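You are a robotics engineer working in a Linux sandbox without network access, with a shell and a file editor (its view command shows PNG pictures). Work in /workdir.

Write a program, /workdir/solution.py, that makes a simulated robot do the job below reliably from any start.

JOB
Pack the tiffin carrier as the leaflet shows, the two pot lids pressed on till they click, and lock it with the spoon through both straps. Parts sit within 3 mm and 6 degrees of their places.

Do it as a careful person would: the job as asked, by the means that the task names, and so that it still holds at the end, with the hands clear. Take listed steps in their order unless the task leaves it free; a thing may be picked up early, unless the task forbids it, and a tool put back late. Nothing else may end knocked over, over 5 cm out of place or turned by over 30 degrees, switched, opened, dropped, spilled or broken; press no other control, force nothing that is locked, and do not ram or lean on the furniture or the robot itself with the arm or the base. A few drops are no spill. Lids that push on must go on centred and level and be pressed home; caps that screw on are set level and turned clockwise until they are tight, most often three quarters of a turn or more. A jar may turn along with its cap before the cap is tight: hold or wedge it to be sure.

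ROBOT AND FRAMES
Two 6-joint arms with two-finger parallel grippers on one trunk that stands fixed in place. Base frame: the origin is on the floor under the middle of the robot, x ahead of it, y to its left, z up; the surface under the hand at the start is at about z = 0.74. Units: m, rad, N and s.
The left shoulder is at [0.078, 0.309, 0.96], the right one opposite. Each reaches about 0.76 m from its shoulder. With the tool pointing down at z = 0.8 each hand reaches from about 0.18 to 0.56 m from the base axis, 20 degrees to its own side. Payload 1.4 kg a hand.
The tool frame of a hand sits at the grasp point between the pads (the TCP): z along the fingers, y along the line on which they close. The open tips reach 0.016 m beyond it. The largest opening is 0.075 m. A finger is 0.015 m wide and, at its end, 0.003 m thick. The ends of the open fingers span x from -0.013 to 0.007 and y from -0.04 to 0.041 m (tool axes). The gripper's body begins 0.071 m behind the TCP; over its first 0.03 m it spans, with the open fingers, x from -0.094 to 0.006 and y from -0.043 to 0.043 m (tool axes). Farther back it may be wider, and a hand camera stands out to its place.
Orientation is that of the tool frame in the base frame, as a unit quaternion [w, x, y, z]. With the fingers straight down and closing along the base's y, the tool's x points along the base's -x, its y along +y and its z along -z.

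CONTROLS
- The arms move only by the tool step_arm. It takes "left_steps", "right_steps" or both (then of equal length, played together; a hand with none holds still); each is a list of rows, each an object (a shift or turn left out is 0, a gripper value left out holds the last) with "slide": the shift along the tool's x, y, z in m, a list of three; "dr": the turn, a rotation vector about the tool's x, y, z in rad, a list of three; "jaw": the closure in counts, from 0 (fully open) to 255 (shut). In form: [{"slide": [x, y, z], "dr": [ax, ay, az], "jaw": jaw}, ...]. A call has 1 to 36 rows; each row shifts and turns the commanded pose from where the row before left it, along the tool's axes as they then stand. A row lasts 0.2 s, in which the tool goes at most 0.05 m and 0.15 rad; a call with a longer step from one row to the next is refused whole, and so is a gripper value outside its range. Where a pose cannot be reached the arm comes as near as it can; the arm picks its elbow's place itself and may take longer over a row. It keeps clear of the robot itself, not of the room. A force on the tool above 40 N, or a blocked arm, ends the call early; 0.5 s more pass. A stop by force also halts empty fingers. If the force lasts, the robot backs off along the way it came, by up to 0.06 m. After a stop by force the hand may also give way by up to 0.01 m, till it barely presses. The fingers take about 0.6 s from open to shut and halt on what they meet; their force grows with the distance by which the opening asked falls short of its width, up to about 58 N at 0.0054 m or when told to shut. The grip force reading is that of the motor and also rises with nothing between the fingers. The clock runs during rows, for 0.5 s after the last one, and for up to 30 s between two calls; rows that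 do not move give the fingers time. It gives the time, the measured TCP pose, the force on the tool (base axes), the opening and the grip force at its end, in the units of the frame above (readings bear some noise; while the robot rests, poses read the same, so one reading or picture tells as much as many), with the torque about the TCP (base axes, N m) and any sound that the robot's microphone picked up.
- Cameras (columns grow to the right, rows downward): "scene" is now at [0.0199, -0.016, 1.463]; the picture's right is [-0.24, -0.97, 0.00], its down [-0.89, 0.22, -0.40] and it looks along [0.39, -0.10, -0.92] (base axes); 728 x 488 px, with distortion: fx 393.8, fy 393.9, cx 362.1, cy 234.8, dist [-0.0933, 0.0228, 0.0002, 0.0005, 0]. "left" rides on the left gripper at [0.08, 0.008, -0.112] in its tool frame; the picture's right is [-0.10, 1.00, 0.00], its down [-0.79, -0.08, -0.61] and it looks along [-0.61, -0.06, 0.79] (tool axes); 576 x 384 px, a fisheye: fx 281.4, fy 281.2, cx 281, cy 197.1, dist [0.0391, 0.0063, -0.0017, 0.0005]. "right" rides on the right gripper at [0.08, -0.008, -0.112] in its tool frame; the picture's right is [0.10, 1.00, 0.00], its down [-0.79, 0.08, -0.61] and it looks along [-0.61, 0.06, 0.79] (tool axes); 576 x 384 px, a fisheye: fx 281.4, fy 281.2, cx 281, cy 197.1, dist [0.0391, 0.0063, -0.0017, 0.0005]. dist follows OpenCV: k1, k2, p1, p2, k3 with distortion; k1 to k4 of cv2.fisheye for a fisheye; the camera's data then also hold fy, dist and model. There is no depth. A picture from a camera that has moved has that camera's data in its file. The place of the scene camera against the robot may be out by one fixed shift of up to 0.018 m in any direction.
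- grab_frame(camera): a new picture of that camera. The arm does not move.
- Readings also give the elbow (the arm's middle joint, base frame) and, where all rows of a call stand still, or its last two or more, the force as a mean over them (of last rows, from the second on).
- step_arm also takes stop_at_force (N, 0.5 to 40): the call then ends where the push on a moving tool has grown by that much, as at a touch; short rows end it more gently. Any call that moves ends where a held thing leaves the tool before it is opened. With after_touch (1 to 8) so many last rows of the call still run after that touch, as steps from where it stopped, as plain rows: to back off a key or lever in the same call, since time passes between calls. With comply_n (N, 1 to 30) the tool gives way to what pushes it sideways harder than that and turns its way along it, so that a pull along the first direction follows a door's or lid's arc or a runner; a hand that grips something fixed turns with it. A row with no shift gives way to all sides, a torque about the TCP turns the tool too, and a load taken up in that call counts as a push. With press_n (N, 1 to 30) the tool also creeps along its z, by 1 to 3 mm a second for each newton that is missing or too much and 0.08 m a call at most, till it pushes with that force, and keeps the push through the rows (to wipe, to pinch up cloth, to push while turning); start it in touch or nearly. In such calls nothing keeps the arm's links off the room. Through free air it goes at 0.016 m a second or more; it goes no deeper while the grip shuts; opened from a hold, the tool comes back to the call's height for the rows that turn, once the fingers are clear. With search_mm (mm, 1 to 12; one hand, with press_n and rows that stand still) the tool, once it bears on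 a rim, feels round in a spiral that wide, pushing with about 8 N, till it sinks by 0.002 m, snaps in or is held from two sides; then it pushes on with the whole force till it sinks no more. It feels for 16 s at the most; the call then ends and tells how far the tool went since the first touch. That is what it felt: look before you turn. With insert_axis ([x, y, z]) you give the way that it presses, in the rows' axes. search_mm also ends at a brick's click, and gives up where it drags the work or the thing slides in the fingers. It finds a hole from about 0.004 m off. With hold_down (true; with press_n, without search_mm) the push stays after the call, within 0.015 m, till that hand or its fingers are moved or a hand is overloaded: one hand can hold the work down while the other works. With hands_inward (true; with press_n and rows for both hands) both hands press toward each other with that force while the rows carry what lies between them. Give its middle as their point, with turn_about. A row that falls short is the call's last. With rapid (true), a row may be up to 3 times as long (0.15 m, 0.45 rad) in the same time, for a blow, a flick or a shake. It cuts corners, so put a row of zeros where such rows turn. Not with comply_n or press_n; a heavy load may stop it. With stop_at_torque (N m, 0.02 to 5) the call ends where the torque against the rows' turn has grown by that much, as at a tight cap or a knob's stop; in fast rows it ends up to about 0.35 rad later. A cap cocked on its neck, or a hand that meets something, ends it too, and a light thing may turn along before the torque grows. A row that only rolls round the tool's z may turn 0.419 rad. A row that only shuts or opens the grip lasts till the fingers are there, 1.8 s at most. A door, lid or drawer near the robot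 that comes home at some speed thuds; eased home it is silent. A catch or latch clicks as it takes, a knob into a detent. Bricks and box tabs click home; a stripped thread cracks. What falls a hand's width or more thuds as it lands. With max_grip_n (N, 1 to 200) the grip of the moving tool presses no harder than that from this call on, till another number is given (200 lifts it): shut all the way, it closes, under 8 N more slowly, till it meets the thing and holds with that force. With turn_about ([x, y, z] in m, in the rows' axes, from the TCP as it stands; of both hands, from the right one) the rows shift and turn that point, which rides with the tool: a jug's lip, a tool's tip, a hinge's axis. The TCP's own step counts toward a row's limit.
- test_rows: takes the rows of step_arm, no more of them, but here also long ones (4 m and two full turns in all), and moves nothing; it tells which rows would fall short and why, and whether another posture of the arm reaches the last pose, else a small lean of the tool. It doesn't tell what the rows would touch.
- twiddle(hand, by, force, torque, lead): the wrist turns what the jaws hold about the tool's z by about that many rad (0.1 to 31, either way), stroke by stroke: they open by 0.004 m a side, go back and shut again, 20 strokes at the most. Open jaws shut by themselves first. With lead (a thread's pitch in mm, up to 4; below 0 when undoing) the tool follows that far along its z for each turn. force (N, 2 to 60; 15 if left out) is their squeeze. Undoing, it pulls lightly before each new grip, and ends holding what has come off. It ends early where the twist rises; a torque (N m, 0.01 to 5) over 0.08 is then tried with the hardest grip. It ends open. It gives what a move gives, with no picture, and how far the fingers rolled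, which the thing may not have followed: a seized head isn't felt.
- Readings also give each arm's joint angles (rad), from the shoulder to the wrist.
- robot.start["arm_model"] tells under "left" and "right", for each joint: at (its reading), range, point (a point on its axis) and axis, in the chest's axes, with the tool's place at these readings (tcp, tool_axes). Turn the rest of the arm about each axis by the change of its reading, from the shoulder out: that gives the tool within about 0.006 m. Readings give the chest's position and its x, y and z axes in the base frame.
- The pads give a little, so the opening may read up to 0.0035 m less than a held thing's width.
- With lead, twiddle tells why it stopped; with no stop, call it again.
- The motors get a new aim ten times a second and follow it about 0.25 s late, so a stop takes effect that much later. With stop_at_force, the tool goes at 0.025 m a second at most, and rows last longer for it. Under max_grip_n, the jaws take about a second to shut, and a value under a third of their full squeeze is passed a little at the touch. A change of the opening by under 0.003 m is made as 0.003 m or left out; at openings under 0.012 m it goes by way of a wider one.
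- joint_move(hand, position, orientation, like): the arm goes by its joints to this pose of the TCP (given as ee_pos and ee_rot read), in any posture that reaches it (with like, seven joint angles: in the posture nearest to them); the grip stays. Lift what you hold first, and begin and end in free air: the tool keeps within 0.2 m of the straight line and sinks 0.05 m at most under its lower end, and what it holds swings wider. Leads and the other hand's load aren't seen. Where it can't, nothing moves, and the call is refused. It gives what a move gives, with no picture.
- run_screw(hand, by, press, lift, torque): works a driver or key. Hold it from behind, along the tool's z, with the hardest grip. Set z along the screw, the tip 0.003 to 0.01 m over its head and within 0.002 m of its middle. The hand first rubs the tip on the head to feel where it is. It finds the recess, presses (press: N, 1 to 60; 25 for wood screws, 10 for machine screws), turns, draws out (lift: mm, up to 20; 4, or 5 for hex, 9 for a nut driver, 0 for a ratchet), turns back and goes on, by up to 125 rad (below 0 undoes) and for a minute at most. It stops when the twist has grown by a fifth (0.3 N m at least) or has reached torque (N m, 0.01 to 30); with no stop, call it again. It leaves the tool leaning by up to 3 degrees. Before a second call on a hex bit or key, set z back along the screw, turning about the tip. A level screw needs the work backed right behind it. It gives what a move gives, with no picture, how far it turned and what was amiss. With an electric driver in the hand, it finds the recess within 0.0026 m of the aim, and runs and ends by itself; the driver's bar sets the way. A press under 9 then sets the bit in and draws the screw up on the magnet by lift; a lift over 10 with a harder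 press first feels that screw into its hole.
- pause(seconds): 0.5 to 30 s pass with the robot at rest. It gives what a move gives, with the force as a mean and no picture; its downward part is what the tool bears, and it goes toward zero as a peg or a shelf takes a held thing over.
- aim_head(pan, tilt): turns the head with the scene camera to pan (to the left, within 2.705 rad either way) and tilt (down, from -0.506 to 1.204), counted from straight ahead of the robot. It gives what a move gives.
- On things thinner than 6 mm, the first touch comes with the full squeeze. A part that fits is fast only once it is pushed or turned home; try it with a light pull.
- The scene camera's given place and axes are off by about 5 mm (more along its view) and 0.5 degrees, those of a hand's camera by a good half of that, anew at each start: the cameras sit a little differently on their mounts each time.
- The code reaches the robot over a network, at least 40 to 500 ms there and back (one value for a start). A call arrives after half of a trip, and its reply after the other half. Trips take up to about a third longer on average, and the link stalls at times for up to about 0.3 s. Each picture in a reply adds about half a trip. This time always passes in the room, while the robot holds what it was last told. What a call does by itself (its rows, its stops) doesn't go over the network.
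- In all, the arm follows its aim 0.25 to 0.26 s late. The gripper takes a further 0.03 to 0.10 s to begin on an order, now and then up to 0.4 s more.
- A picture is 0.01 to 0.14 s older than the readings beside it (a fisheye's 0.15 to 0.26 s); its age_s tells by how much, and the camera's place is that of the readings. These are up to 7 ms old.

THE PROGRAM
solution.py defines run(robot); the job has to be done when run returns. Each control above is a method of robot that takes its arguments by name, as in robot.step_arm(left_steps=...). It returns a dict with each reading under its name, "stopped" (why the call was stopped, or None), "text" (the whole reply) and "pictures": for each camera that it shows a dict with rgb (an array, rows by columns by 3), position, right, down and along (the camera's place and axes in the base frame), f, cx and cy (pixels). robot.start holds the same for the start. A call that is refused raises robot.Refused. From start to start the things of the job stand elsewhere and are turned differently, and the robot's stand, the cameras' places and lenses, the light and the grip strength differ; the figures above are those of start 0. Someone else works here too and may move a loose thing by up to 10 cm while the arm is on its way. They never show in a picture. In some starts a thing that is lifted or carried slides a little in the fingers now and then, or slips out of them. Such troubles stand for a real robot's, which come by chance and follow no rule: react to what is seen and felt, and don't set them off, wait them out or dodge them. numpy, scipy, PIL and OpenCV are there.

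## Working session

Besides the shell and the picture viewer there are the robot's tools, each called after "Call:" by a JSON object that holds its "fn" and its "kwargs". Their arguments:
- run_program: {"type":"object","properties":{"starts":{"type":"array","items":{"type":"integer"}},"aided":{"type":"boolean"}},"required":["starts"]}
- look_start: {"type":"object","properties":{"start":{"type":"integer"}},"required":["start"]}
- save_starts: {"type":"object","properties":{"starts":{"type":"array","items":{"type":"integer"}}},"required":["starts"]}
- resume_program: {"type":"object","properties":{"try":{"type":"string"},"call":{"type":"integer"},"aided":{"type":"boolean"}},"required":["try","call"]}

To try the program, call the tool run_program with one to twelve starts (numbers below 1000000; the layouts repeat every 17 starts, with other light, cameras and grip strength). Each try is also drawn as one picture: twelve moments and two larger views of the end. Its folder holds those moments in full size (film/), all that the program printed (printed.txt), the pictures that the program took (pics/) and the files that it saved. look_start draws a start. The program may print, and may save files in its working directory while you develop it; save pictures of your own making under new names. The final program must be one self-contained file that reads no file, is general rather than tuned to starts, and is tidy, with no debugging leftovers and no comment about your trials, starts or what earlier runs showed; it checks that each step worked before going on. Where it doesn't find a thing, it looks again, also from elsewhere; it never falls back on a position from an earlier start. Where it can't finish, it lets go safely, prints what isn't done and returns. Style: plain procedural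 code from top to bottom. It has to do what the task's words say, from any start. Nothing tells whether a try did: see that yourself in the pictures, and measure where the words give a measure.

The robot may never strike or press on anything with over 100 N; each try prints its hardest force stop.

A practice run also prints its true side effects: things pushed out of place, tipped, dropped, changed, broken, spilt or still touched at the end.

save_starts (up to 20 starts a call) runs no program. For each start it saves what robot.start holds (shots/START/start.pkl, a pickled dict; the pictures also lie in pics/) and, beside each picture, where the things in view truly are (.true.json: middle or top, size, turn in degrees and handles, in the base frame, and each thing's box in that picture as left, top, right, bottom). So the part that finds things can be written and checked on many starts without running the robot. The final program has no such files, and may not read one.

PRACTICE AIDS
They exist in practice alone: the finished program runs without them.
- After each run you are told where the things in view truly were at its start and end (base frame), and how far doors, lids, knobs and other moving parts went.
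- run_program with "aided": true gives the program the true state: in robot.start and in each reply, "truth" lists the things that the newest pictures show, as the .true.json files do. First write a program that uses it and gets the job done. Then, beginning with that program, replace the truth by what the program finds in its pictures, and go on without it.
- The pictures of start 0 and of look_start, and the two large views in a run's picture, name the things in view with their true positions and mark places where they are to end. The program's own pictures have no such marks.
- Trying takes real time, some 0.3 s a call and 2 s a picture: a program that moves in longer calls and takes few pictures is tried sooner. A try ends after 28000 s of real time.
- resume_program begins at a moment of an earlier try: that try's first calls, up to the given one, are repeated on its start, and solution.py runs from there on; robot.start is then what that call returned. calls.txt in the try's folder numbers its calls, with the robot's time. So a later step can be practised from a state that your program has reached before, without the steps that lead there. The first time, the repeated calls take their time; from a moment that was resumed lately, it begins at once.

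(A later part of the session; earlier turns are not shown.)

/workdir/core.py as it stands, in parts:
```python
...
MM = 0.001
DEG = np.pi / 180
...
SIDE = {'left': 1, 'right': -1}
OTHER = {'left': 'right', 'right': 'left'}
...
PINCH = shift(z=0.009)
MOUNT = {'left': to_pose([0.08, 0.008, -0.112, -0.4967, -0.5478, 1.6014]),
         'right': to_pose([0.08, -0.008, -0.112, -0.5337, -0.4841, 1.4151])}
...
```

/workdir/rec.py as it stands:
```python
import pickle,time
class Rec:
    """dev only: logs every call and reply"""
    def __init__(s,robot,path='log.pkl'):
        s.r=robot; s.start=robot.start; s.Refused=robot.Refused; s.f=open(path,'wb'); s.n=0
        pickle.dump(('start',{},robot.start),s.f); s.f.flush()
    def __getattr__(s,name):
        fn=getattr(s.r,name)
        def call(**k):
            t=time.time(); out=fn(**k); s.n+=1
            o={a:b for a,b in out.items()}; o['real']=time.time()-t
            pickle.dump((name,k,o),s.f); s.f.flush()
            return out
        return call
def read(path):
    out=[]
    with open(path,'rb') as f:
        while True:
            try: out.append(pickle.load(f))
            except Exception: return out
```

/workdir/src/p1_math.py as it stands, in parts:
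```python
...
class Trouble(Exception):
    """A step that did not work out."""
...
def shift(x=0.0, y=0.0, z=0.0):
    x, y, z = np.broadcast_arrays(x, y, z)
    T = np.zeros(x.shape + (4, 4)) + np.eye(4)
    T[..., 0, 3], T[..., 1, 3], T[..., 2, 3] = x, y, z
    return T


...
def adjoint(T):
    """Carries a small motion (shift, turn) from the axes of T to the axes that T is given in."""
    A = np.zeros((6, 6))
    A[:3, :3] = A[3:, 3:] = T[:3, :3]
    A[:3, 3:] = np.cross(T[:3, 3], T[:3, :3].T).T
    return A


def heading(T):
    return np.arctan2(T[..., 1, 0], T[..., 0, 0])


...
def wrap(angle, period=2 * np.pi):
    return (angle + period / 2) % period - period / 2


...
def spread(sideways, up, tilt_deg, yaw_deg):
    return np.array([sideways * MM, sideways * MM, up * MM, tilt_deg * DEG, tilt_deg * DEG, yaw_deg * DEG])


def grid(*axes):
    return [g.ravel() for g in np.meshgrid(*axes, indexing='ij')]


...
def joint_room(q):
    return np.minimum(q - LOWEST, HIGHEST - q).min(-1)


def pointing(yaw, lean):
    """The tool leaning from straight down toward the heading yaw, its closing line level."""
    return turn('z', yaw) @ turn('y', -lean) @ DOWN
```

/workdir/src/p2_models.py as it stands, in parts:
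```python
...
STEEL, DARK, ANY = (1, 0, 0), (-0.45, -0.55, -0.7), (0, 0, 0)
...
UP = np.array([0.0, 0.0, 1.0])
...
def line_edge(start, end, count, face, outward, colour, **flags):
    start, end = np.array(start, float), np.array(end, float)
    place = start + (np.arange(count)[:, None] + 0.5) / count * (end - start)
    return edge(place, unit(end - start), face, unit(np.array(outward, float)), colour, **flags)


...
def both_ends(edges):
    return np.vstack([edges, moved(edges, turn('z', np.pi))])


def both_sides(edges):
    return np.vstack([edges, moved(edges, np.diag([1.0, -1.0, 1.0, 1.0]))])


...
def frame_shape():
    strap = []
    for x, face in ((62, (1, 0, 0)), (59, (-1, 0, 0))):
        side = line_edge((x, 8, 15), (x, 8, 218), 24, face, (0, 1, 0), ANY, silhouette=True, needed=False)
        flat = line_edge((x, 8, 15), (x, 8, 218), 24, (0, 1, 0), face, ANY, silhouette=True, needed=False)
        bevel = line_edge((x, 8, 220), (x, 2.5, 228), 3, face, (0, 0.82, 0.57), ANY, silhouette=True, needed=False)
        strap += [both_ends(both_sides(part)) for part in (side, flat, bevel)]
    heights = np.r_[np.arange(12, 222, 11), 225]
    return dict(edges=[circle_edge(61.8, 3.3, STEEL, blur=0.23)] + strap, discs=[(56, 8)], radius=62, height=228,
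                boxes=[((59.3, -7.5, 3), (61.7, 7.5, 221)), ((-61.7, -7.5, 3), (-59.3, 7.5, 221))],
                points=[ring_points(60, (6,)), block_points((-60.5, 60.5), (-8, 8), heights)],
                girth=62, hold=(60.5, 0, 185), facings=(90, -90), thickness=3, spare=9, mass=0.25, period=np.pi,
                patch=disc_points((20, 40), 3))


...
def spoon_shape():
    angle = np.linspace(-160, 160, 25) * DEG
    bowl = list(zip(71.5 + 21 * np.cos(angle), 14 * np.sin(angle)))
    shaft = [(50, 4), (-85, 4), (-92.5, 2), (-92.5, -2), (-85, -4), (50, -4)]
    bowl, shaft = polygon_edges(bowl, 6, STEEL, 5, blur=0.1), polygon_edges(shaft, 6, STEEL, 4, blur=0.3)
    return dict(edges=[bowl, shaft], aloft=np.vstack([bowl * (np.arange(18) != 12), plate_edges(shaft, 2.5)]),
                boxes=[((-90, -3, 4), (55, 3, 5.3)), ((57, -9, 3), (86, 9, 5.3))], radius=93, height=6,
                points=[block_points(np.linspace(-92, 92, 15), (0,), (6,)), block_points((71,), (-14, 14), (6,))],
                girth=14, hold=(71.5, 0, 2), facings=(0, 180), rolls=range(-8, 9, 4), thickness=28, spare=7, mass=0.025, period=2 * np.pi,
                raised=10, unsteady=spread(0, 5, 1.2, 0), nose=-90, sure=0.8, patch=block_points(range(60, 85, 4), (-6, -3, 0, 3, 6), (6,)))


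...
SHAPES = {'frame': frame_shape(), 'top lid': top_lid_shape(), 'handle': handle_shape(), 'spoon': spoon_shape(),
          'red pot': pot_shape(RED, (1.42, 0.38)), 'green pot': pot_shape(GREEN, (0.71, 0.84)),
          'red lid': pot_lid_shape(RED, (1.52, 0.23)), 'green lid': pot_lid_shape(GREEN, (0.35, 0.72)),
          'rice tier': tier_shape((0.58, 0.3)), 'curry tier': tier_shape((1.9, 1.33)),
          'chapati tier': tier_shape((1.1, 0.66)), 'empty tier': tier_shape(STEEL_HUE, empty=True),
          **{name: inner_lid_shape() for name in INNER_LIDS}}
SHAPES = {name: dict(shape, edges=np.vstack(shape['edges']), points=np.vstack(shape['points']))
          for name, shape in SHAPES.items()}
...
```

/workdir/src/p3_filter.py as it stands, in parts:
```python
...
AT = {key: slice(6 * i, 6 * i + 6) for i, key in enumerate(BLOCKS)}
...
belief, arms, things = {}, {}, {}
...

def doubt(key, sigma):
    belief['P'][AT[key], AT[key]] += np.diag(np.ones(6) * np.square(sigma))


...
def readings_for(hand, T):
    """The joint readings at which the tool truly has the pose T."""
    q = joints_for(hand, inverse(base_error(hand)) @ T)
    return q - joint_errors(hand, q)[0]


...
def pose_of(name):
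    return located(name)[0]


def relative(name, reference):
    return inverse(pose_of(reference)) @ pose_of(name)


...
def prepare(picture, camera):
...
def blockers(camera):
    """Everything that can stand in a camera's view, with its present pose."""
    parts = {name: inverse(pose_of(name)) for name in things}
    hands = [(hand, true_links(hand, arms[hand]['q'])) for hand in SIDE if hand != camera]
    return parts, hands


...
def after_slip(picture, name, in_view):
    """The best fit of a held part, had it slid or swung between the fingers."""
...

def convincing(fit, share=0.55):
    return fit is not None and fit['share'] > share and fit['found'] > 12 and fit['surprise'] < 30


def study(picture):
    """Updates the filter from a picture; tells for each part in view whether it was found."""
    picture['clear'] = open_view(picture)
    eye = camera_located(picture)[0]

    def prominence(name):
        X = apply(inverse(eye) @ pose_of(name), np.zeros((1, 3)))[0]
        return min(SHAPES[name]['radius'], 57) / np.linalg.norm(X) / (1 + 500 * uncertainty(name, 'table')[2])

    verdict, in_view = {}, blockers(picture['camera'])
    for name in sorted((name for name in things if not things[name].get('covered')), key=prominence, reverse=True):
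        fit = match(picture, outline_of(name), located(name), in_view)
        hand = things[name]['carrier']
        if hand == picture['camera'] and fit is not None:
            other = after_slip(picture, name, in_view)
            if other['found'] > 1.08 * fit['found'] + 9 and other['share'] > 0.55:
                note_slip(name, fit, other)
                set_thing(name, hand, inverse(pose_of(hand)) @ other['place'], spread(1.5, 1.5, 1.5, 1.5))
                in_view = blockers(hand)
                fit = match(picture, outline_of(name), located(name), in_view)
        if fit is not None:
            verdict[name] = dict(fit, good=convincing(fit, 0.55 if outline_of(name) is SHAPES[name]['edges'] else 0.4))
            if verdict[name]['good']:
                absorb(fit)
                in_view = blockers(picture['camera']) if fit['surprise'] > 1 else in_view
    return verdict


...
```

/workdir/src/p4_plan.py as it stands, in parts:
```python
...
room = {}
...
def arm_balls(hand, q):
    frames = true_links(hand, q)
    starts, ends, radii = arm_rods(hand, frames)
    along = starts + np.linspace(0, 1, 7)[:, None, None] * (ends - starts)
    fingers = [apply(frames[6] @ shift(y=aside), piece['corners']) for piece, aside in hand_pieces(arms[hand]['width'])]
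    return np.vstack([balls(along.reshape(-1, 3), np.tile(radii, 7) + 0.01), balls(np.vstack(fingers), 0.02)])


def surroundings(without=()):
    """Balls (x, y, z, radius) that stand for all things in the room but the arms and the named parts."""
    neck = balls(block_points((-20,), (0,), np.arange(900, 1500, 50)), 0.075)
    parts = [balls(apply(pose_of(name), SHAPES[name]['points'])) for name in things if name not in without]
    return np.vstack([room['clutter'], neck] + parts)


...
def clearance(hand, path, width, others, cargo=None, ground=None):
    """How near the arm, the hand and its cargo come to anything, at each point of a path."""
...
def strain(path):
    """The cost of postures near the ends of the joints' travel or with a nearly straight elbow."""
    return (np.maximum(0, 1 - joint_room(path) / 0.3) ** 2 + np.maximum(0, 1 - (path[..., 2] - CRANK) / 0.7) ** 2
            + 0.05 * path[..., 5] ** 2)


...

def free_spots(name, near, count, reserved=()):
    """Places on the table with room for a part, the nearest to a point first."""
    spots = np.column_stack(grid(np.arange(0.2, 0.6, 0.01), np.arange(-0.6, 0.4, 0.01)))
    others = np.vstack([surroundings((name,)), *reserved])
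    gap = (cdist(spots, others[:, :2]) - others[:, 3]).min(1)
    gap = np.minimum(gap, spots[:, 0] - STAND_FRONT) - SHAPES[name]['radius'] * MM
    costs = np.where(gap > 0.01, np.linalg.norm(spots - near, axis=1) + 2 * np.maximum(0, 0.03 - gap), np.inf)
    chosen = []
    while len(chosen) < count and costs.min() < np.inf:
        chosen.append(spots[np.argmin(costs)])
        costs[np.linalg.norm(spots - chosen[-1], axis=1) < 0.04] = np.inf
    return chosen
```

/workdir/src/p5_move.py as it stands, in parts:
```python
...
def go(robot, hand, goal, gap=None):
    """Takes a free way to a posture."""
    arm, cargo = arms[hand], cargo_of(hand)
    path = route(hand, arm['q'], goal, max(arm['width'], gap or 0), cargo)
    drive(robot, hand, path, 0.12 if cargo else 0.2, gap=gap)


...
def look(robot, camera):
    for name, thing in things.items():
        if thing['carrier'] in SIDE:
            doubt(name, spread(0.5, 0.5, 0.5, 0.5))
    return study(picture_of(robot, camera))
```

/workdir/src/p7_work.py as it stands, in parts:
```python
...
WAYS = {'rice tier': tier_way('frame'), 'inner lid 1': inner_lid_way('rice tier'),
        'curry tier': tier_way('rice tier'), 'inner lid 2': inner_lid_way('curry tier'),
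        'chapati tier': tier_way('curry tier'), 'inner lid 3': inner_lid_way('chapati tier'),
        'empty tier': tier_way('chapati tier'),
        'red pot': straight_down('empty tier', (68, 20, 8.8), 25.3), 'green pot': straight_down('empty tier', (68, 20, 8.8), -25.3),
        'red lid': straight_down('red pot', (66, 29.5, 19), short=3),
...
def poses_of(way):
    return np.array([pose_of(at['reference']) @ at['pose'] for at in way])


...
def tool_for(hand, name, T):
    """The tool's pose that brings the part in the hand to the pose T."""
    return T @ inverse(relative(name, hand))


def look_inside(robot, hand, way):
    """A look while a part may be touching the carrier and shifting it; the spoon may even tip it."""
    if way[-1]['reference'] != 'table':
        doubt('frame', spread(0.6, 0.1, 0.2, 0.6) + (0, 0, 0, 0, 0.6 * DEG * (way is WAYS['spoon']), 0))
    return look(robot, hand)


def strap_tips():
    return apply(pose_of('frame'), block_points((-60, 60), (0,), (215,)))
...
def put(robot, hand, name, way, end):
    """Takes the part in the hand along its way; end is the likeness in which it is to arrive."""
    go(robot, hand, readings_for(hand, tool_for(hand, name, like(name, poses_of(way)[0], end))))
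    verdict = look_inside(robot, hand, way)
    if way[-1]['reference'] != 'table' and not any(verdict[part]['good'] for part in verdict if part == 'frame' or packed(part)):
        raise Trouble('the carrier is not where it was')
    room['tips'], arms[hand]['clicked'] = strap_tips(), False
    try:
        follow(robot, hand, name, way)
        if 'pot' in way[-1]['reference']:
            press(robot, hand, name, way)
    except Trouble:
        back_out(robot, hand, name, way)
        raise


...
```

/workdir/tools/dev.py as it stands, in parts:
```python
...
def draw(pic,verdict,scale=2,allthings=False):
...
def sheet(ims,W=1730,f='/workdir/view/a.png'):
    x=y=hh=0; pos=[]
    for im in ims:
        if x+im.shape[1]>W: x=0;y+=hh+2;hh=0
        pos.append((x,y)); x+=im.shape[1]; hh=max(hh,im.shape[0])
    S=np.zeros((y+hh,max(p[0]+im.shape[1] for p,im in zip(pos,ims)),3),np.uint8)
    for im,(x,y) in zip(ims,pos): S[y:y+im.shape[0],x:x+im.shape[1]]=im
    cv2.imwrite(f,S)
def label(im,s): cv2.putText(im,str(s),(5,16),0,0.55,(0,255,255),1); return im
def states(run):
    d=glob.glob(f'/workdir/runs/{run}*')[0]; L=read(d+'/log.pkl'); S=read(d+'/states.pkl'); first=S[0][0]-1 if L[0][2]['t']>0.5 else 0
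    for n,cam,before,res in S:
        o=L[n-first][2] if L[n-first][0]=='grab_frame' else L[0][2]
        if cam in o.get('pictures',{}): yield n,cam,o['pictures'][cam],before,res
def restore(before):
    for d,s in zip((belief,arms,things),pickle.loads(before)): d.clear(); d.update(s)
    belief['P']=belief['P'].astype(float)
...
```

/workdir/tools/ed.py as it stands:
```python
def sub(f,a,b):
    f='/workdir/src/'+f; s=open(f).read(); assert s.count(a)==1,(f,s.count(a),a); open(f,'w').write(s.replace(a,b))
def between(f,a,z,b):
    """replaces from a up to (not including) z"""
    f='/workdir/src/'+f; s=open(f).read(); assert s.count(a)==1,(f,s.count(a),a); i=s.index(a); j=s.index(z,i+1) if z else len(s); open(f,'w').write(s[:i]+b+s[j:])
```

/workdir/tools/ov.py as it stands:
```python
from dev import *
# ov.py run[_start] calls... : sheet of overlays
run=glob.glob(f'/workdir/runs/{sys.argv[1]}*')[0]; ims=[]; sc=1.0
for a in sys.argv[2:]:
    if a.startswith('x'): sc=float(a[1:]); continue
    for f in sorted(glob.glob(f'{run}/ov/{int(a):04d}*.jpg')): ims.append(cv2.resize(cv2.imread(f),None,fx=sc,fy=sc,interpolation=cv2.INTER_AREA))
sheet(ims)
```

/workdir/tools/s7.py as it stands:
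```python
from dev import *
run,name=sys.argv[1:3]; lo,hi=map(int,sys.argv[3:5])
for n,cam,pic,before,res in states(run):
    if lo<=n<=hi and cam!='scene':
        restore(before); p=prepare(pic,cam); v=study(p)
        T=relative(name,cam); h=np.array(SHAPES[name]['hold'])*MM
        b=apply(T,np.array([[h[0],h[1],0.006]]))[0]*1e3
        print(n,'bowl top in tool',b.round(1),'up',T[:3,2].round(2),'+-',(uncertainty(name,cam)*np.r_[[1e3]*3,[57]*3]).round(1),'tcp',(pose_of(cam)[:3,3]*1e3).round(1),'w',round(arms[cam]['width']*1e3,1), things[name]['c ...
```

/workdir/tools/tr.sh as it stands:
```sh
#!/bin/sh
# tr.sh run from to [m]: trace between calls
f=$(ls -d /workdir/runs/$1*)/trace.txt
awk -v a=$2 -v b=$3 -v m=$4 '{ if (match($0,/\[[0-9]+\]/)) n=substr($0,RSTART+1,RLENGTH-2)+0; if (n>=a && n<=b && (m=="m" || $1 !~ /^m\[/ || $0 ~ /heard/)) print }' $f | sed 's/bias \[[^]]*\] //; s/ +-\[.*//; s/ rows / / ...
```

```bash
cd /workdir/tools; export OMP_NUM_THREADS=1; ./tr.sh 020 712 775 m | cut -c1-120
```

```text
   p[713] scene topd:0.88/0 hane:0.88/8 frae:0.91/5
===== spoon right 0.8 lean 8 [71.5 -1.3 10.9] table [290. 110.]
   m[715] t=1228 r 42 miss [1 -7 1 -11 -7 -8] w 40.9 F [-0.5 0.6 1.2]
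   p[716] right 
   m[717] t=1231 r 9 miss [2 1 16 -6 -2 2] w 40.9 F [1.3 -1.3 1.5]
   p[718] right 
   m[719] t=1233 r 3 miss [2 1 6 7 -2 -0] w 40.9 F [-3.5 1.7 -0.4]
   m[720] t=1234 r 3 miss [2 -0 -5 -7 -3 1] w 40.9 F [1.2 -0.3 0.2]
   m[721] t=1235 r 3 miss [1 -0 4 6 3 0] w 40.9 F [0.8 -0.5 -0.8]
   p[722] right 
   m[723] t=1238 r 8 miss [1 3 8 5 1 3] w 40.9 F [-1.3 1.4 1.1]
   p[724] right 
   m[725] t=1239 r 3 miss [2 0 4 3 2 0] w 40.9 F [-2.8 2.1 0.0]
   m[726] t=1241 r 3 miss [2 -1 -1 -3 0 1] w 40.9 F [1.6 -0.5 -0.8]
   p[727] right 
   m[728] t=1242 r 3 miss [1 -1 -1 -3 0 1] w 25.5 F [1.0 -0.8 0.1]
   p[729] right spon:0.89/1
   m[730] t=1245 r 6 miss [1 7 -7 9 -3 -0] w 25.5 F [-0.1 -0.5 -1.7]
   m[731] t=1248 r 12 miss [-0 3 -11 8 0 -0] w 25.5 F [-3.3 0.3 1.2]
   p[732] right spon:0.94/1
  in hand [-0.3 -0.9 -1.9  0.4 -1.   0.2] 0.0255
   m[734] t=1263 r 65 miss [0 -6 5 -2 -3 -2] w 25.5 F [-0.6 0.1 0.8]
   p[735] right spon:0.70/1 frae:0.95/2
  aligned[735] spoon @table 290,60: [-2.5 0.3 1.4 -0.2 0.2 0.0]
 == checkpoint spoon_hover at call 735
   m[736] t=1266 r 10 miss [3 -4 1 4 1 3] w 25.5 F [-0.1 -0.5 0.0]
   SLIP spoon 25 36 [ 1.7  1.8 -6.8  0.1 -3.6 -0.9]
   p[737] right spon:0.86/0 frae:0.97/2
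  step[737] spoon @table 290,8: [0.1 2.0 -8.5 0.4 -4.3 -1.2]
   m[738] t=1268 r 3 miss [3 -3 1 4 1 3] w 40.6 F [-1.0 -0.1 1.1]
   m[739] t=1270 r 7 miss [3 -4 1 1 -0 1] w 40.6 F [-0.7 0.2 -1.7]
   p[740] right frae:0.98/1
  left[740] spoon @table 290,8: [-2.0 1.7 -9.6 0.4 -3.4 -0.3]
   m[741] t=1273 r 8 miss [2 -1 -1 2 0 -0] w 40.6 F [0.5 -0.9 -1.5]
   p[742] right frae:1.00/0
  left[742] spoon @table 290,8: [-2.0 1.7 -9.3 0.5 -3.3 -0.3]
 == checkpoint errand at call 742
   p[743] scene topd:0.95/0 frae:0.98/1
===== spoon right 1.3 lean 8 [72.8 -0.  10.9] frame [ 360.1 -137.6]
   m[745] t=1284 r 39 miss [4 -4 14 -12 -5 8] w 40.6 F [0.8 0.5 0.8]
   p[746] right frae:0.95/0 spon:0.82/16
   m[747] t=1286 r 8 miss [2 1 -2 2 -0 -4] w 40.6 F [0.7 -0.4 0.5]
   p[748] right frae:1.00/2
   m[749] t=1288 r 3 miss [4 -0 -1 8 1 -0] w 40.6 F [-2.0 -2.3 -0.5]
   p[750] right frae:1.00/0
   m[751] t=1290 r 7 miss [3 -4 3 0 2 0] w 40.6 F [-1.2 0.1 0.7]
   p[752] right 
   m[753] t=1292 r 3 miss [1 -1 4 1 1 -1] w 25.8 F [-1.1 -0.2 2.6]
   p[754] right spon:0.92/0
   m[755] t=1294 r 6 miss [1 0 -1 3 -0 0] w 25.8 F [0.1 -0.7 -1.9]
   m[756] t=1297 r 10 miss [-1 2 -4 3 1 1] w 25.8 F [0.1 -0.3 -1.9]
   SLIP spoon 52 69 [ -4.8  -1.  -10.7  -0.2  -5.4   0.6]
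   p[757] right frae:1.00/0 spon:0.91/1
  in hand [ -3.4  -0.  -12.8  -0.2  -4.2   0. ] 0.0258
   m[759] t=1308 r 46 miss [-6 3 -11 6 -2 -5] w 25.8 F [1.0 1.3 0.8]
   SLIP spoon 55 75 [ 3.2 -0.5 -4.4 -0.9 -2.2  0. ]
   p[760] right spon:0.92/0 frae!:0.36/4
Mishap with the spoon: the carrier is not where it was.
   m[761] t=1312 r 14 miss [1 7 -2 -3 -1 2] w 25.8 F [-0.6 0.3 -1.9]
   p[762] scene topd:0.95/0 hane:0.84/3 frae:0.94/1 spon:0.40/24
   m[763] t=1319 r 22 miss [2 -8 4 6 -2 -3] w 25.8 F [0.5 -0.2 0.9]
   SLIP spoon 59 75 [ 2.3 -0.2 -4.3  0.2 -4.2  0.3]
   p[764] right frae:0.89/3 spon:0.87/1
   m[765] t=1321 r 5 miss [5 -2 -0 4 3 6] w 25.8 F [1.5 1.2 -0.4]
   p[766] right frae:0.91/2 spon:0.89/0
  aligned[766] spoon @table 400,60: [-0.3 -0.4 1.2 -0.1 0.3 -0.1]
 == checkpoint spoon_hover at call 766
   m[767] t=1325 r 14 miss [2 -2 -0 4 1 -1] w 25.8 F [0.1 0.2 0.9]
   p[768] right frae:0.88/2 spon:0.90/0
  step[768] spoon @table 400,8: [0.2 -0.1 -1.2 -0.2 0.2 -0.1]
   m[769] t=1327 r 3 miss [1 -2 4 -4 -1 -0] w 40.9 F [0.0 0.5 0.8]
   m[770] t=1329 r 8 miss [1 0 0 3 -4 -0] w 40.9 F [0.2 -0.3 -1.5]
   p[771] right frae:0.91/2 spon:1.00/25
  left[771] spoon @table 400,8: [3.5 0.4 -6.0 -0.0 -2.0 0.2]
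   m[772] t=1332 r 9 miss [1 -3 3 0 0 -1] w 40.9 F [-0.7 0.9 -2.6]
   p[773] right frae:0.91/1
  left[773] spoon @table 400,8: [3.6 0.3 -6.0 -0.1 -2.0 0.1]
   m[774] t=1338 r 24 miss [3 7 -6 4 1 7] w 75.0 F [0.8 0.0 -1.8]
   p[775] scene topd:0.95/0 hane:0.85/1 frae:0.92/1
 == checkpoint errand at call 775
```

```bash
cd /workdir/tools; export OMP_NUM_THREADS=1; python s7.py 020 spoon 724 800 | cut -c1-150; python ov.py 020 754 757 760 764 x0.9
```

```text
724 bowl top in tool [0.  4.7 1.9] up [-0.    0.13 -0.99] +- [0.4 0.2 0.7 0.1 0.2 0.1] tcp [ 583.1 -501.9  759.9] w 40.9 table
727 bowl top in tool [ 0.3 -0.6  5.5] up [-0.01  0.14 -0.99] +- [0.4 0.2 0.7 0.1 0.2 0.1] tcp [ 586.8 -504.8  764.2] w 40.9 table
729 bowl top in tool [ 0.6 -0.1  5.2] up [ 0.01  0.15 -0.99] +- [0.6 0.3 1.3 1.2 0.5 0.2] tcp [ 586.7 -504.9  764.2] w 25.5 right
732 bowl top in tool [ 0.4 -0.2  5.5] up [ 0.02  0.13 -0.99] +- [0.7 0.4 1.7 1.5 0.7 0.2] tcp [ 585.9 -504.   826.8] w 25.5 right
735 bowl top in tool [ 0.3 -0.3  5.8] up [ 0.02  0.14 -0.99] +- [0.6 0.4 1.6 1.1 0.7 0.2] tcp [350.   75.1 812.9] w 25.5 right
   SLIP spoon 25 36 [ 1.7  1.8 -6.8  0.1 -3.6 -0.9]
737 bowl top in tool [-0.7 -0.1  7.8] up [ 0.1   0.13 -0.99] +- [0.5 0.3 1.3 1.2 0.6 0.2] tcp [350.7  74.4 758.7] w 25.5 right
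740 bowl top in tool [ 0.4 -3.9 36.8] up [ 0.08  0.13 -0.99] +- [0.4 0.3 1.4 1.  0.6 0.2] tcp [350.9  74.9 785.6] w 40.6 table
742 bowl top in tool [-0.4 -8.5 72.1] up [ 0.08  0.13 -0.99] +- [0.3 0.3 1.3 1.  0.6 0.1] tcp [350.5  74.6 821.3] w 40.6 table
746 bowl top in tool [ 8.8 -0.2 64.7] up [-0.13 -0.   -0.99] +- [0.3 0.2 0.8 0.7 0.4 0.1] tcp [347.8  76.8 812.1] w 40.6 table
748 bowl top in tool [ 6.2  0.6 34.3] up [-0.13 -0.   -0.99] +- [0.3 0.2 0.7 0.7 0.4 0.1] tcp [348.7  77.4 781.5] w 40.6 table
750 bowl top in tool [ 5.  -1.4 34.5] up [-0.13  0.   -0.99] +- [0.2 0.1 0.6 0.6 0.3 0.1] tcp [349.   75.3 781.6] w 40.6 table
752 bowl top in tool [ 1.6 -0.5  9.9] up [-0.13  0.   -0.99] +- [0.4 0.1 0.6 0.5 0.3 0.1] tcp [350.   75.7 757. ] w 40.6 table
754 bowl top in tool [ 1.6 -0.3  8.1] up [-0.14  0.   -0.99] +- [1.  0.2 0.7 0.9 0.9 0.2] tcp [350.4  74.6 755.8] w 25.8 right
   SLIP spoon 52 69 [ -4.8  -1.  -10.7  -0.2  -5.4   0.6]
757 bowl top in tool [-3.5 -0.1 13.1] up [-0.21 -0.   -0.98] +- [1.2 0.2 0.8 1.2 0.8 0.1] tcp [351.7  74.3 820.1] w 25.8 right
   SLIP spoon 55 75 [ 3.2 -0.5 -4.4 -0.9 -2.2  0. ]
760 bowl top in tool [-0.8  0.3 14.8] up [-0.24 -0.02 -0.97] +- [1.1 0.2 0.9 1.1 0.8 0.1] tcp [ 185.  -305.1  971.9] w 25.8 right
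   SLIP spoon 59 75 [ 2.3 -0.2 -4.3  0.2 -4.2  0.3]
764 bowl top in tool [-2.4  0.5 18.2] up [-0.23 -0.02 -0.97] +- [1.  0.2 1.1 1.1 0.8 0.1] tcp [ 319.6 -309.3  824.7] w 25.8 right
766 bowl top in tool [-2.7  0.5 18.7] up [-0.22 -0.02 -0.97] +- [0.9 0.2 1.  1.  0.7 0.1] tcp [ 321.9 -309.6  824.4] w 25.8 right
768 bowl top in tool [-2.7  0.5 18.7] up [-0.22 -0.03 -0.98] +- [0.9 0.2 0.9 0.9 0.7 0.1] tcp [ 321.5 -309.9  770.2] w 25.8 right
771 bowl top in tool [ 8.3  0.  43.4] up [-0.26 -0.02 -0.97] +- [0.5 0.1 0.6 0.8 0.2 0.1] tcp [ 323.6 -309.7  794.6] w 40.9 table
773 bowl top in tool [15.2  0.7 77.9] up [-0.26 -0.03 -0.97] +- [0.4 0.1 0.5 0.7 0.2 0.1] tcp [ 322.6 -309.4  829.8] w 40.9 table
778 bowl top in tool [ 5.6 -3.7 64.2] up [-0.14  0.01 -0.99] +- [0.3 0.1 0.4 0.6 0.1 0.1] tcp [ 323.8 -307.1  813.5] w 40.9 table
780 bowl top in tool [ 2.2 -2.5 36.2] up [-0.14  0.01 -0.99] +- [0.3 0.1 0.4 0.5 0.1 0.1] tcp [ 323.9 -307.7  785.2] w 40.9 table
782 bowl top in tool [-0.9 -1.6  8.8] up [-0.14  0.01 -0.99] +- [0.3 0.1 0.3 0.4 0.1 0.1] tcp [ 323.8 -308.4  757.4] w 40.9 table
784 bowl top in tool [-0.7  0.   8.1] up [-0.14 -0.   -0.99] +- [0.3 0.1 0.3 0.4 0.1 0.1] tcp [ 324.1 -309.9  756.7] w 40.9 table
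786 bowl top in tool [-0.3 -0.3  7.9] up [-0.14  0.   -0.99] +- [0.9 0.1 0.6 0.8 0.9 0.1] tcp [ 324.6 -309.9  756.6] w 25.8 right
789 bowl top in tool [-0.8 -0.2  8.9] up [-0.14  0.01 -0.99] +- [1.1 0.1 0.9 1.1 1.1 0.1] tcp [ 325.1 -309.6  818.8] w 25.8 right
791 bowl top in tool [-1.  -0.1  9.2] up [-0.14 -0.   -0.99] +- [0.9 0.1 0.6 0.8 0.9 0.1] tcp [ 188.9 -301.   967.3] w 25.8 right
795 bowl top in tool [-1.1 -0.2  9.3] up [-0.14 -0.   -0.99] +- [0.6 0.1 0.6 0.8 0.5 0.1] tcp [ 324.  -308.3  815.3] w 25.8 right
797 bowl top in tool [-0.9 -0.2  9. ] up [-0.14 -0.   -0.99] +- [0.6 0.1 0.5 0.7 0.6 0.1] tcp [ 325.1 -308.7  761.5] w 25.8 right
800 bowl top in tool [ 2.3 -0.6 36. ] up [-0.14 -0.01 -0.99] +- [0.5 0.1 0.9 0.9 0.7 0.1] tcp [ 324.1 -308.8  785.9] w 40.9 table
```

View /workdir/view/a.png

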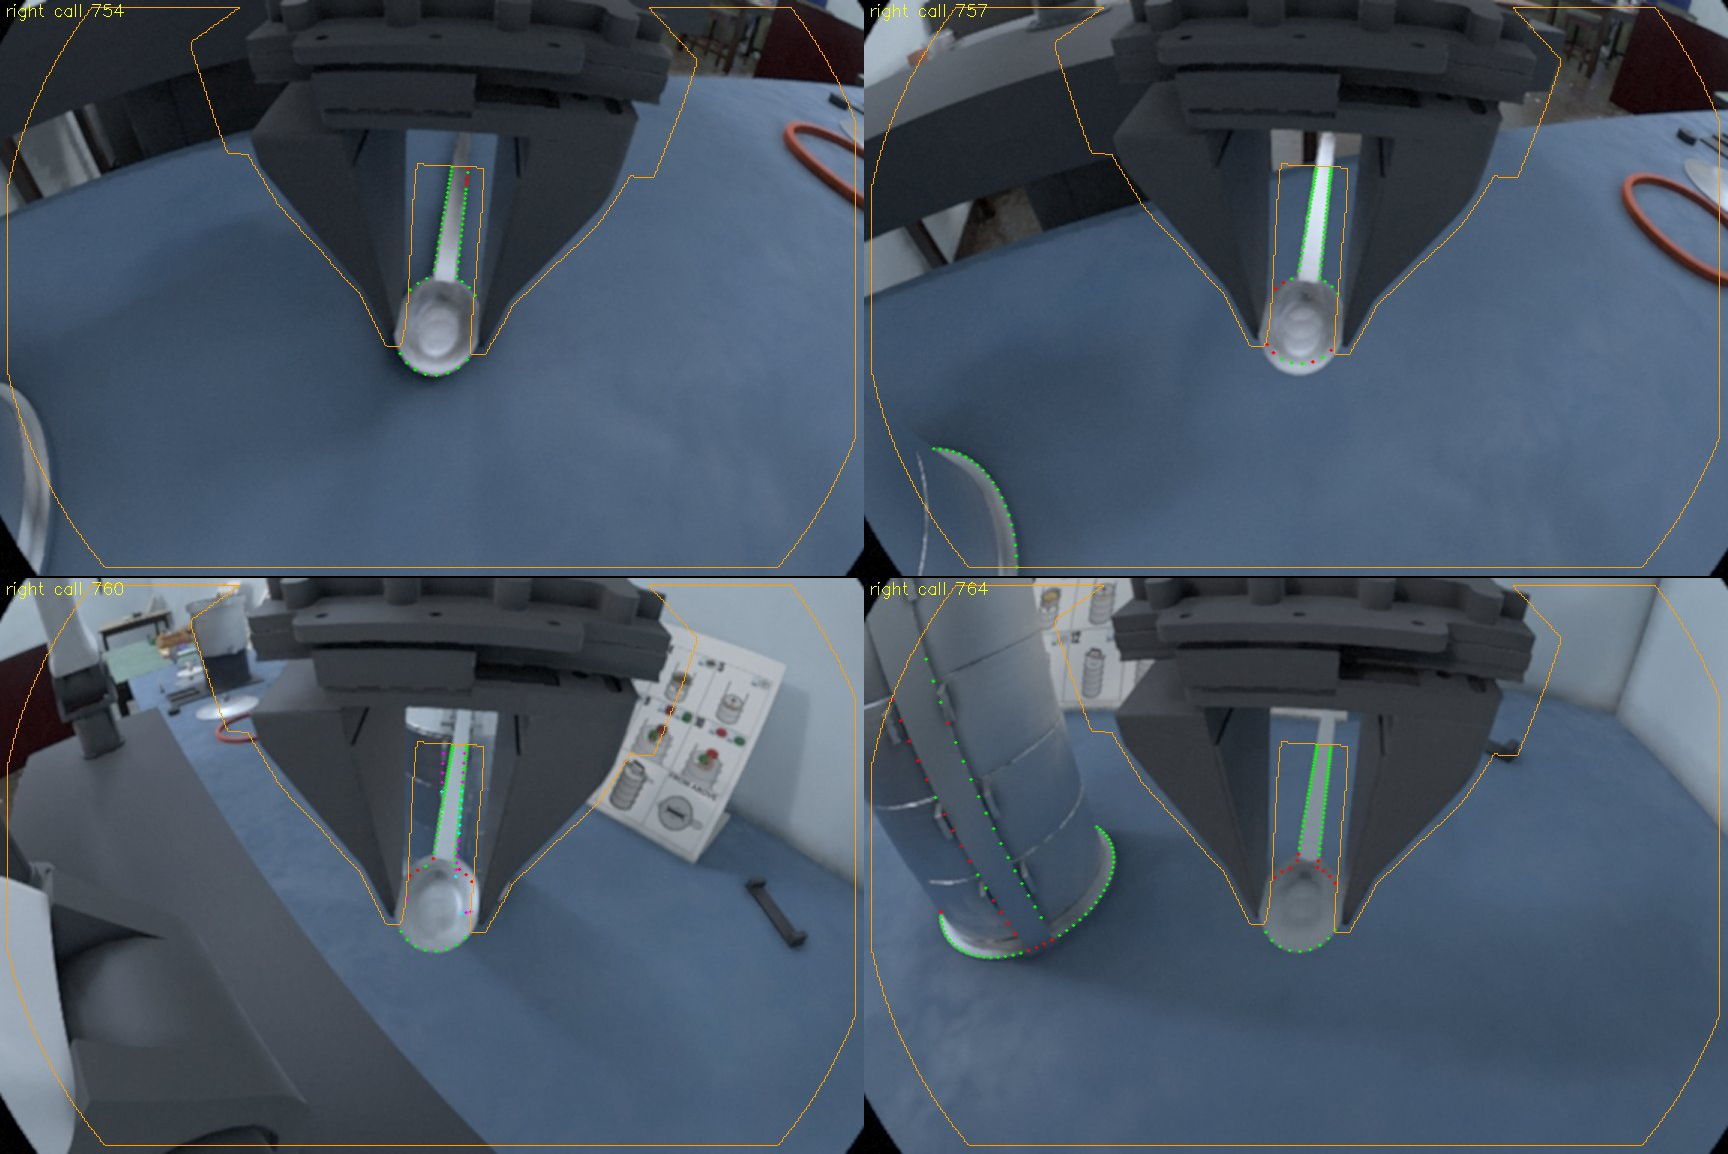

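```bash
cd /workdir/tools; export OMP_NUM_THREADS=1; cat > /tmp/e.py <<'E'
import sys; sys.path.insert(0,'/workdir/tools')
from ed import *
sub('p3_filter.py','''def doubt(key, sigma):
    belief['P'][AT[key], AT[key]] += np.diag(np.ones(6) * np.square(sigma))
''','''def doubt(key, sigma, axes=np.eye(4)):
    root = adjoint(axes) * sigma
    belief['P'][AT[key], AT[key]] += root @ root.T
''')
sub('p3_filter.py','''        if hand == picture['camera'] and fit is not None:
            other = after_slip(picture, name, in_view)
            if other['found'] > 1.08 * fit['found'] + 9 and other['share'] > 0.55:
''','''        if hand in SIDE and picture['camera'] in SIDE and fit is not None and misses(fit) > 6:
            other = after_slip(picture, name, in_view)
            if other['found'] > 1.08 * fit['found'] + 9 and other['share'] > 0.55 and misses(other) < misses(fit) - 6:
''')
sub('p3_filter.py',"                in_view = blockers(hand)\n","                in_view = blockers(picture['camera'])\n")
sub('p3_filter.py','''def convincing(''','''def misses(fit):
    return len(fit['edges']) - fit['found']


def convincing(''')
sub('p5_move.py','''            doubt(name, spread(0.5, 0.5, 0.5, 0.5))
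''','''            doubt(name, SHAPES[name].get('creep', spread(0.5, 0.5, 0.5, 0.5)), relative(thing['carrier'], name) @ PINCH)
''')
sub('p2_models.py',"raised=10, unsteady=spread(0, 5, 1.2, 0), nose=-90,","creep=np.array([0.3 * MM, 0.05 * MM, 0.3 * MM, 0.3 * DEG, 0.6 * DEG, 0.08 * DEG]),\n                raised=10, unsteady=spread(0, 5, 1.2, 0), nose=-90,")
sub('p2_models.py','''        strap += [both_ends(both_sides(part)) for part in (side, flat, bevel)]
''','''        slot = [line_edge((x, 5.5, 211), (x, 5.5, 215.5), 2, face, (0, -1, 0), ANY, needed=False),
                line_edge((x, 0, 216), (x, 5, 216), 2, face, -UP, ANY, needed=False)]
        strap += [both_ends(both_sides(part)) for part in (side, flat, bevel, *slot)]
''')
sub('p4_plan.py','''def free_spots(''','''def vantage(hand, target, along, others):
    """A posture from which a hand's camera sees a point from above and from the side of a heading."""
    yaw, distance = grid(np.arange(0, 360, 6) * DEG, np.arange(0.22, 0.36, 0.02))
    eyes = shift(*target) @ pointing(yaw, 58 * DEG) @ shift(z=-distance)
    postures = readings_for(hand, shift(*eyes[:, :3, 3].T) @ pointing(yaw, 43 * DEG) @ shift(*-MOUNT[hand][:3, 3]))
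    costs = strain(postures) + ((np.abs(wrap(yaw - along)) - 65 * DEG) / 0.4) ** 2 + (distance - 0.22) / 0.06
    free = (joint_room(postures) > 0.06) & (clearance(hand, postures, 0.075, others, ground=room['ground']) > 0.03)
    if not free.any():
        raise Trouble(f'the {hand} hand has no place to watch from')
    return postures[np.argmin(np.where(free, costs, np.inf))]


def free_spots(''')
sub('p7_work.py','''    return look(robot, hand)


def strap_tips''','''    return look(robot, OTHER[hand] if way is WAYS['spoon'] else hand)


def watch(robot, hand, name, way):
    """Sends the other hand to look on from the side: the spoon's tip is hidden from the hand that holds it."""
    postures = readings_for(hand, tool_for(hand, name, poses_of(way)[[0, 4, -1]]))
    others = np.vstack([surroundings()] + [arm_balls(hand, q) for q in postures])
    target = (pose_of('frame') @ shift(0.07, 0, 0.213))[:3, 3]
    go(robot, OTHER[hand], vantage(OTHER[hand], target, heading(pose_of('frame')) + np.pi, others))
    look(robot, 'scene')


def strap_tips''')
sub('p7_work.py','''    verdict = look_inside(robot, hand, way)
    if way[-1]''','''    if way is WAYS['spoon']:
        watch(robot, hand, name, way)
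    verdict = look_inside(robot, hand, way)
    if way[-1]''')
E
python /tmp/e.py; cd ..; ./build.sh; python -c "import core"; grep -n "checkpoint errand" runs/020_start32/trace.txt; echo '{"run":"020_start32","call":775}' > resume.json
```

```text
1: == checkpoint errand at call 712
38: == checkpoint errand at call 742
81: == checkpoint errand at call 775
119: == checkpoint errand at call 804
159: == checkpoint errand at call 833
```

Call:
{"fn": "resume_program", "kwargs": {"try": "020_start32", "call": 775}}

```text
start 32: the program ran to its end; ended at 1808 s after 360 calls; force stops 0; side effects: none; picture: runs/021_start32/film.png
truly, at the start (base frame, m): tiffin frame middle [0.41, -0.107, 0.854], turned -89.0 degrees; rice tier middle [0.499, 0.051, 0.765], turned -82.0 degrees; inner lid middle [0.342, -0.262, 0.747], turned -84.0 degrees; curry tier middle [0.547, 0.224, 0.765], turned 147.0 degrees; inner lid middle [0.448, -0.412, 0.747], turned -99.0 degrees; chapati tier middle [0.325, 0.088, 0.765], turned -88.0 degrees; inner lid middle [0.525, -0.255, 0.747], turned -75.0 degrees; empty tier middle [0.298, 0.243, 0.765], turned -86.0 degrees; green chutney pot middle [0.405, 0.313, 0.753], turned -127.0 degrees; red pickle pot middle [0.478, 0.368, 0.753], turned 135.0 degrees; top lid middle [0.466, -0.548, 0.75], turned -97.0 degrees; carrying handle middle [0.268, -0.071, 0.764], turned -94.0 degrees; locking spoon middle [0.624, -0.439, 0.756], turned -126.0 degrees; green pot lid middle [0.241, -0.38, 0.745], turned 113.0 degrees; red pot lid middle [0.211, -0.206, 0.745], turned 174.0 degrees; gauge tube middle [0.49, 0.47, 0.822], turned -90.0 degrees
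truly, at the end (base frame, m): tiffin frame middle [0.327, -0.167, 0.854], turned -136.0 degrees; rice tier middle [0.328, -0.166, 0.77], turned -135.0 degrees; curry tier middle [0.327, -0.167, 0.815], turned 45.0 degrees; chapati tier middle [0.326, -0.166, 0.86], turned -136.0 degrees; empty tier middle [0.326, -0.166, 0.905], turned -135.0 degrees; top lid middle [0.326, -0.165, 0.935], turned -40.0 degrees; carrying handle middle [0.326, -0.17, 0.972], turned -136.0 degrees; locking spoon middle [0.254, -0.239, 0.923], turned -134.0 degrees; spoon rest middle [0.626, -0.436, 0.748], turned -126.0 degrees
Mishap with the spoon: the spoon does not go in.
Mishap with the spoon: the left hand has no place to watch from.
Mishap with the spoon: the carrier is being pushed.
===== spoon right 1.7 lean 0 [71.5  0.  11. ] frame [ 360.4 -134.5]
core.Trouble: the right hand was stopped: stopped in row 13 (right hand): the held thing left the tool; the commanded pose is now the measured one
```

```bash
cd /workdir/tools; export OMP_NUM_THREADS=1; ./tr.sh 021 775 900 | cut -c1-120 | head -90
```

```text
   p[776] scene topd:0.92/0 hane:0.85/0 frae:0.94/0
===== spoon right 1.2 lean 8 [72.8 -0.  10.9] frame [ 361.4 -137.2]
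   p[778] right frae:0.89/3
   p[780] right frae:0.89/3
   p[782] right frae:0.89/4
   p[784] right frae:0.88/0 spon:1.00/0
   p[787] right frae:0.89/3 spon:0.95/0
  in hand [-1.1 -0.5 -3.9  0.4  0.5  0.6] 0.0258
   p[790] scene topd:1.00/0 hane:0.90/0 frae:0.99/0 spon:1.00/1
   p[791] left topd:0.85/1 hane:0.53/6 frae!:0.47/2 spon:0.86/1
   p[793] left hane:0.58/1 topd:0.85/0 frae!:0.44/1 spon:0.94/1
   p[796] left hane:0.57/0 topd:0.87/0 frae!:0.44/0 spon:0.82/1
  aligned[796] spoon @frame 178,212: [-0.5 0.9 0.3 -0.4 -0.0 0.2]
   p[798] left hane:0.58/1 topd:0.91/0 frae!:0.55/1 spon:0.93/1
  step[798] spoon @frame 156,208: [1.2 -3.5 -1.1 -0.9 0.5 0.4]
   p[803] left hane:0.62/1 topd:0.86/0 frae:0.56/0 spon:0.91/0
   p[805] left hane:0.66/0 topd:0.90/0 frae!:0.48/0 spon:0.89/1
   p[810] left hane:0.58/0 topd:0.85/0 frae!:0.46/0 spon:0.84/1
  aligned[810] spoon @frame 156,208: [-0.4 -0.3 -0.3 -0.3 0.2 -0.2]
 == checkpoint spoon_hover at call 810
   p[812] left hane:0.50/0 topd:0.83/0 frae!:0.46/0 spon:0.93/6
  step[812] spoon @frame 146,208: [8.4 -0.9 -1.6 -0.7 0.5 0.1]
   p[814] left hane:0.59/1 topd:0.84/0 frae!:0.44/0 spon:0.90/10
  step[814] spoon @frame 146,208: [7.0 -1.0 -0.1 -0.6 -0.5 -0.2]
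  BLOCKED[814] spoon @frame 146,208: [7.0 -1.0 -0.1 -0.6 -0.5 -0.2]
   p[816] left hane:0.56/1 topd:0.81/1 frae!:0.53/0 spon:0.88/1
   p[821] left hane:0.60/0 topd:0.81/0 frae!:0.51/0 spon:0.92/0
  aligned[821] spoon @frame 156,208: [0.8 0.8 0.3 -0.4 -0.1 -0.0]
 == checkpoint spoon_hover at call 821
   p[823] left hane:0.58/0 topd:0.88/0 frae!:0.54/0 spon:0.94/9
  step[823] spoon @frame 146,208: [8.0 -1.9 -1.1 -1.3 0.8 -0.0]
   p[825] left hane:0.51/0 topd:0.88/1 frae!:0.41/0 spon:0.91/11
  step[825] spoon @frame 146,208: [6.8 -0.7 -0.1 -0.7 -0.2 0.1]
  BLOCKED[825] spoon @frame 146,208: [6.8 -0.7 -0.1 -0.7 -0.2 0.1]
   p[827] left hane:0.54/0 topd:0.86/0 frae!:0.42/0 spon:0.91/1
   p[830] left hane:0.53/0 topd:0.90/0 frae!:0.47/0 spon:0.88/0
   p[833] left hane:0.58/0 topd:0.89/0 frae!:0.47/0 spon:0.91/1
   p[836] left hane:0.61/0 topd:0.85/0 frae!:0.52/0 spon:0.90/0
   p[841] left hane:0.56/0 topd:0.89/0 frae!:0.49/0 spon:0.92/0
  aligned[841] spoon @frame 156,208: [0.0 0.1 0.0 -0.7 -0.2 0.4]
 == checkpoint spoon_hover at call 841
   p[843] left hane:0.43/2 topd:0.84/6 frae:0.63/0 spon:0.91/1
  step[843] spoon @frame 146,207: [8.3 -1.3 -1.2 -0.4 -0.5 -0.3]
   p[845] left hane:0.45/3 topd:0.82/9 frae!:0.48/0 spon:0.93/2
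  step[845] spoon @frame 146,207: [8.1 -0.1 -1.4 -1.1 -0.4 0.7]
  BLOCKED[845] spoon @frame 146,207: [8.1 -0.1 -1.4 -1.1 -0.4 0.7]
   p[847] left hane:0.62/1 topd:0.87/1 frae!:0.43/1 spon:0.94/1
   p[850] left hane:0.50/0 topd:0.87/0 frae!:0.47/0 spon:0.90/1
  aligned[850] spoon @frame 156,208: [1.1 -0.7 -0.0 -0.4 -0.3 -0.1]
 == checkpoint spoon_hover at call 850
   p[852] left hane:0.51/1 topd:0.89/1 frae!:0.48/0 spon:0.93/3
  step[852] spoon @frame 146,208: [7.7 0.4 -1.6 -0.9 0.3 0.4]
   p[854] left hane:0.50/1 topd:0.87/1 frae:0.57/0 spon:0.93/2
  step[854] spoon @frame 146,208: [7.0 0.7 0.9 -0.6 -1.5 0.4]
  BLOCKED[854] spoon @frame 146,208: [7.0 0.7 0.9 -0.6 -1.5 0.4]
   p[856] left hane:0.50/1 topd:0.86/0 frae!:0.49/0 spon:0.94/1
   p[860] left hane:0.52/0 topd:0.87/1 frae!:0.46/0 spon:0.95/0
   p[862] left hane:0.54/0 topd:0.86/1 frae!:0.39/0 spon:0.92/1
   p[866] left hane:0.57/0 topd:0.92/0 frae!:0.38/0 spon:0.89/0
   p[868] left hane:0.60/0 topd:0.91/1 frae!:0.39/0 spon:0.92/1
  aligned[868] spoon @frame 156,208: [-0.2 -0.4 1.7 -0.7 -0.1 -0.3]
 == checkpoint spoon_hover at call 868
   p[870] left hane:0.55/0 topd:0.91/1 frae!:0.39/0 spon:0.93/0
  step[870] spoon @frame 146,210: [7.4 0.8 -1.6 -1.1 -0.5 0.3]
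   p[872] left hane:0.57/0 topd:0.89/1 frae!:0.39/0 spon:0.93/1
  step[872] spoon @frame 146,210: [6.8 0.9 -1.7 -0.0 -0.6 0.1]
  BLOCKED[872] spoon @frame 146,210: [6.8 0.9 -1.7 -0.0 -0.6 0.1]
   p[874] left hane:0.58/0 topd:0.90/0 frae!:0.46/0 spon:0.94/0
   p[879] left hane:0.57/0 topd:0.85/0 frae!:0.37/0 spon:0.92/1
  aligned[879] spoon @frame 156,208: [-0.4 2.2 -2.0 -0.3 0.1 -0.0]
 == checkpoint spoon_hover at call 879
   p[881] left hane:0.57/6 topd:0.86/2 frae!:0.49/1 spon:0.91/2
  step[881] spoon @frame 146,207: [7.5 3.1 -1.3 -0.9 0.1 2.1]
   p[883] left hane:0.56/0 topd:0.87/2 frae!:0.46/1 spon:0.89/2
  step[883] spoon @frame 146,207: [6.6 1.0 0.4 -0.1 -1.2 0.3]
  BLOCKED[883] spoon @frame 146,207: [6.6 1.0 0.4 -0.1 -1.2 0.3]
   p[885] left hane:0.52/7 topd:0.83/0 frae!:0.39/1 spon:0.93/1
   p[888] left hane:0.53/1 topd:0.85/0 frae!:0.46/1 spon:0.98/1
   p[891] left hane:0.58/0 topd:0.87/0 frae!:0.43/0 spon:0.94/0
  aligned[891] spoon @frame 156,208: [1.0 2.0 1.5 -0.2 0.3 -0.0]
 == checkpoint spoon_hover at call 891
   p[893] left hane:0.61/0 topd:0.88/0 frae!:0.43/1 spon:0.92/1
  step[893] spoon @frame 146,210: [8.1 -0.5 -0.0 -1.1 -1.3 0.2]
   p[895] left hane:0.50/0 topd:0.90/0 frae!:0.46/0 spon:0.91/2
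  step[895] spoon @frame 146,210: [7.8 -0.6 -1.0 -0.7 -1.7 0.2]
  BLOCKED[895] spoon @frame 146,210: [7.8 -0.6 -1.0 -0.7 -1.7 0.2]
   p[897] left hane:0.52/0 topd:0.88/0 frae!:0.46/1 spon:0.91/1
   p[900] left hane:0.52/0 topd:0.89/0 frae!:0.48/1 spon:0.91/0
  aligned[900] spoon @frame 156,208: [-0.7 -2.0 1.3 -0.3 0.4 -0.3]
 == checkpoint spoon_hover at call 900
```

```bash
cd /workdir/tools; export OMP_NUM_THREADS=1; cat > z2.py <<'E'
from dev import *
# z2.py run x0,y0,x1,y1 calls... : crops (in the upright picture), bare and with fits
run=sys.argv[1]; box=list(map(int,sys.argv[2].split(','))); calls=[int(a) for a in sys.argv[3:] if a[0] not in 'xbo']; sc=([float(a[1:]) for a in sys.argv[3:] if a[0]=='x']+[3])[0]; ims=[]
for n,cam,pic,before,res in states(run):
    if n in calls:
        restore(before); p=prepare(pic,cam); v=study(p)
        for vv in ([{}] if 'b' in sys.argv or 'o' in sys.argv else [])+([] if 'o' in sys.argv else [v]):
            q=dict(p); q.pop('clear'); im=draw(q,vv,sc)[int(box[1]*sc):int(box[3]*sc),int(box[0]*sc):int(box[2]*sc)]
            ims.append(label(im.copy(),n))
sheet(ims)
E
python z2.py 021 0,100,576,384 812 b x2.6
```

```text
(no output)
```

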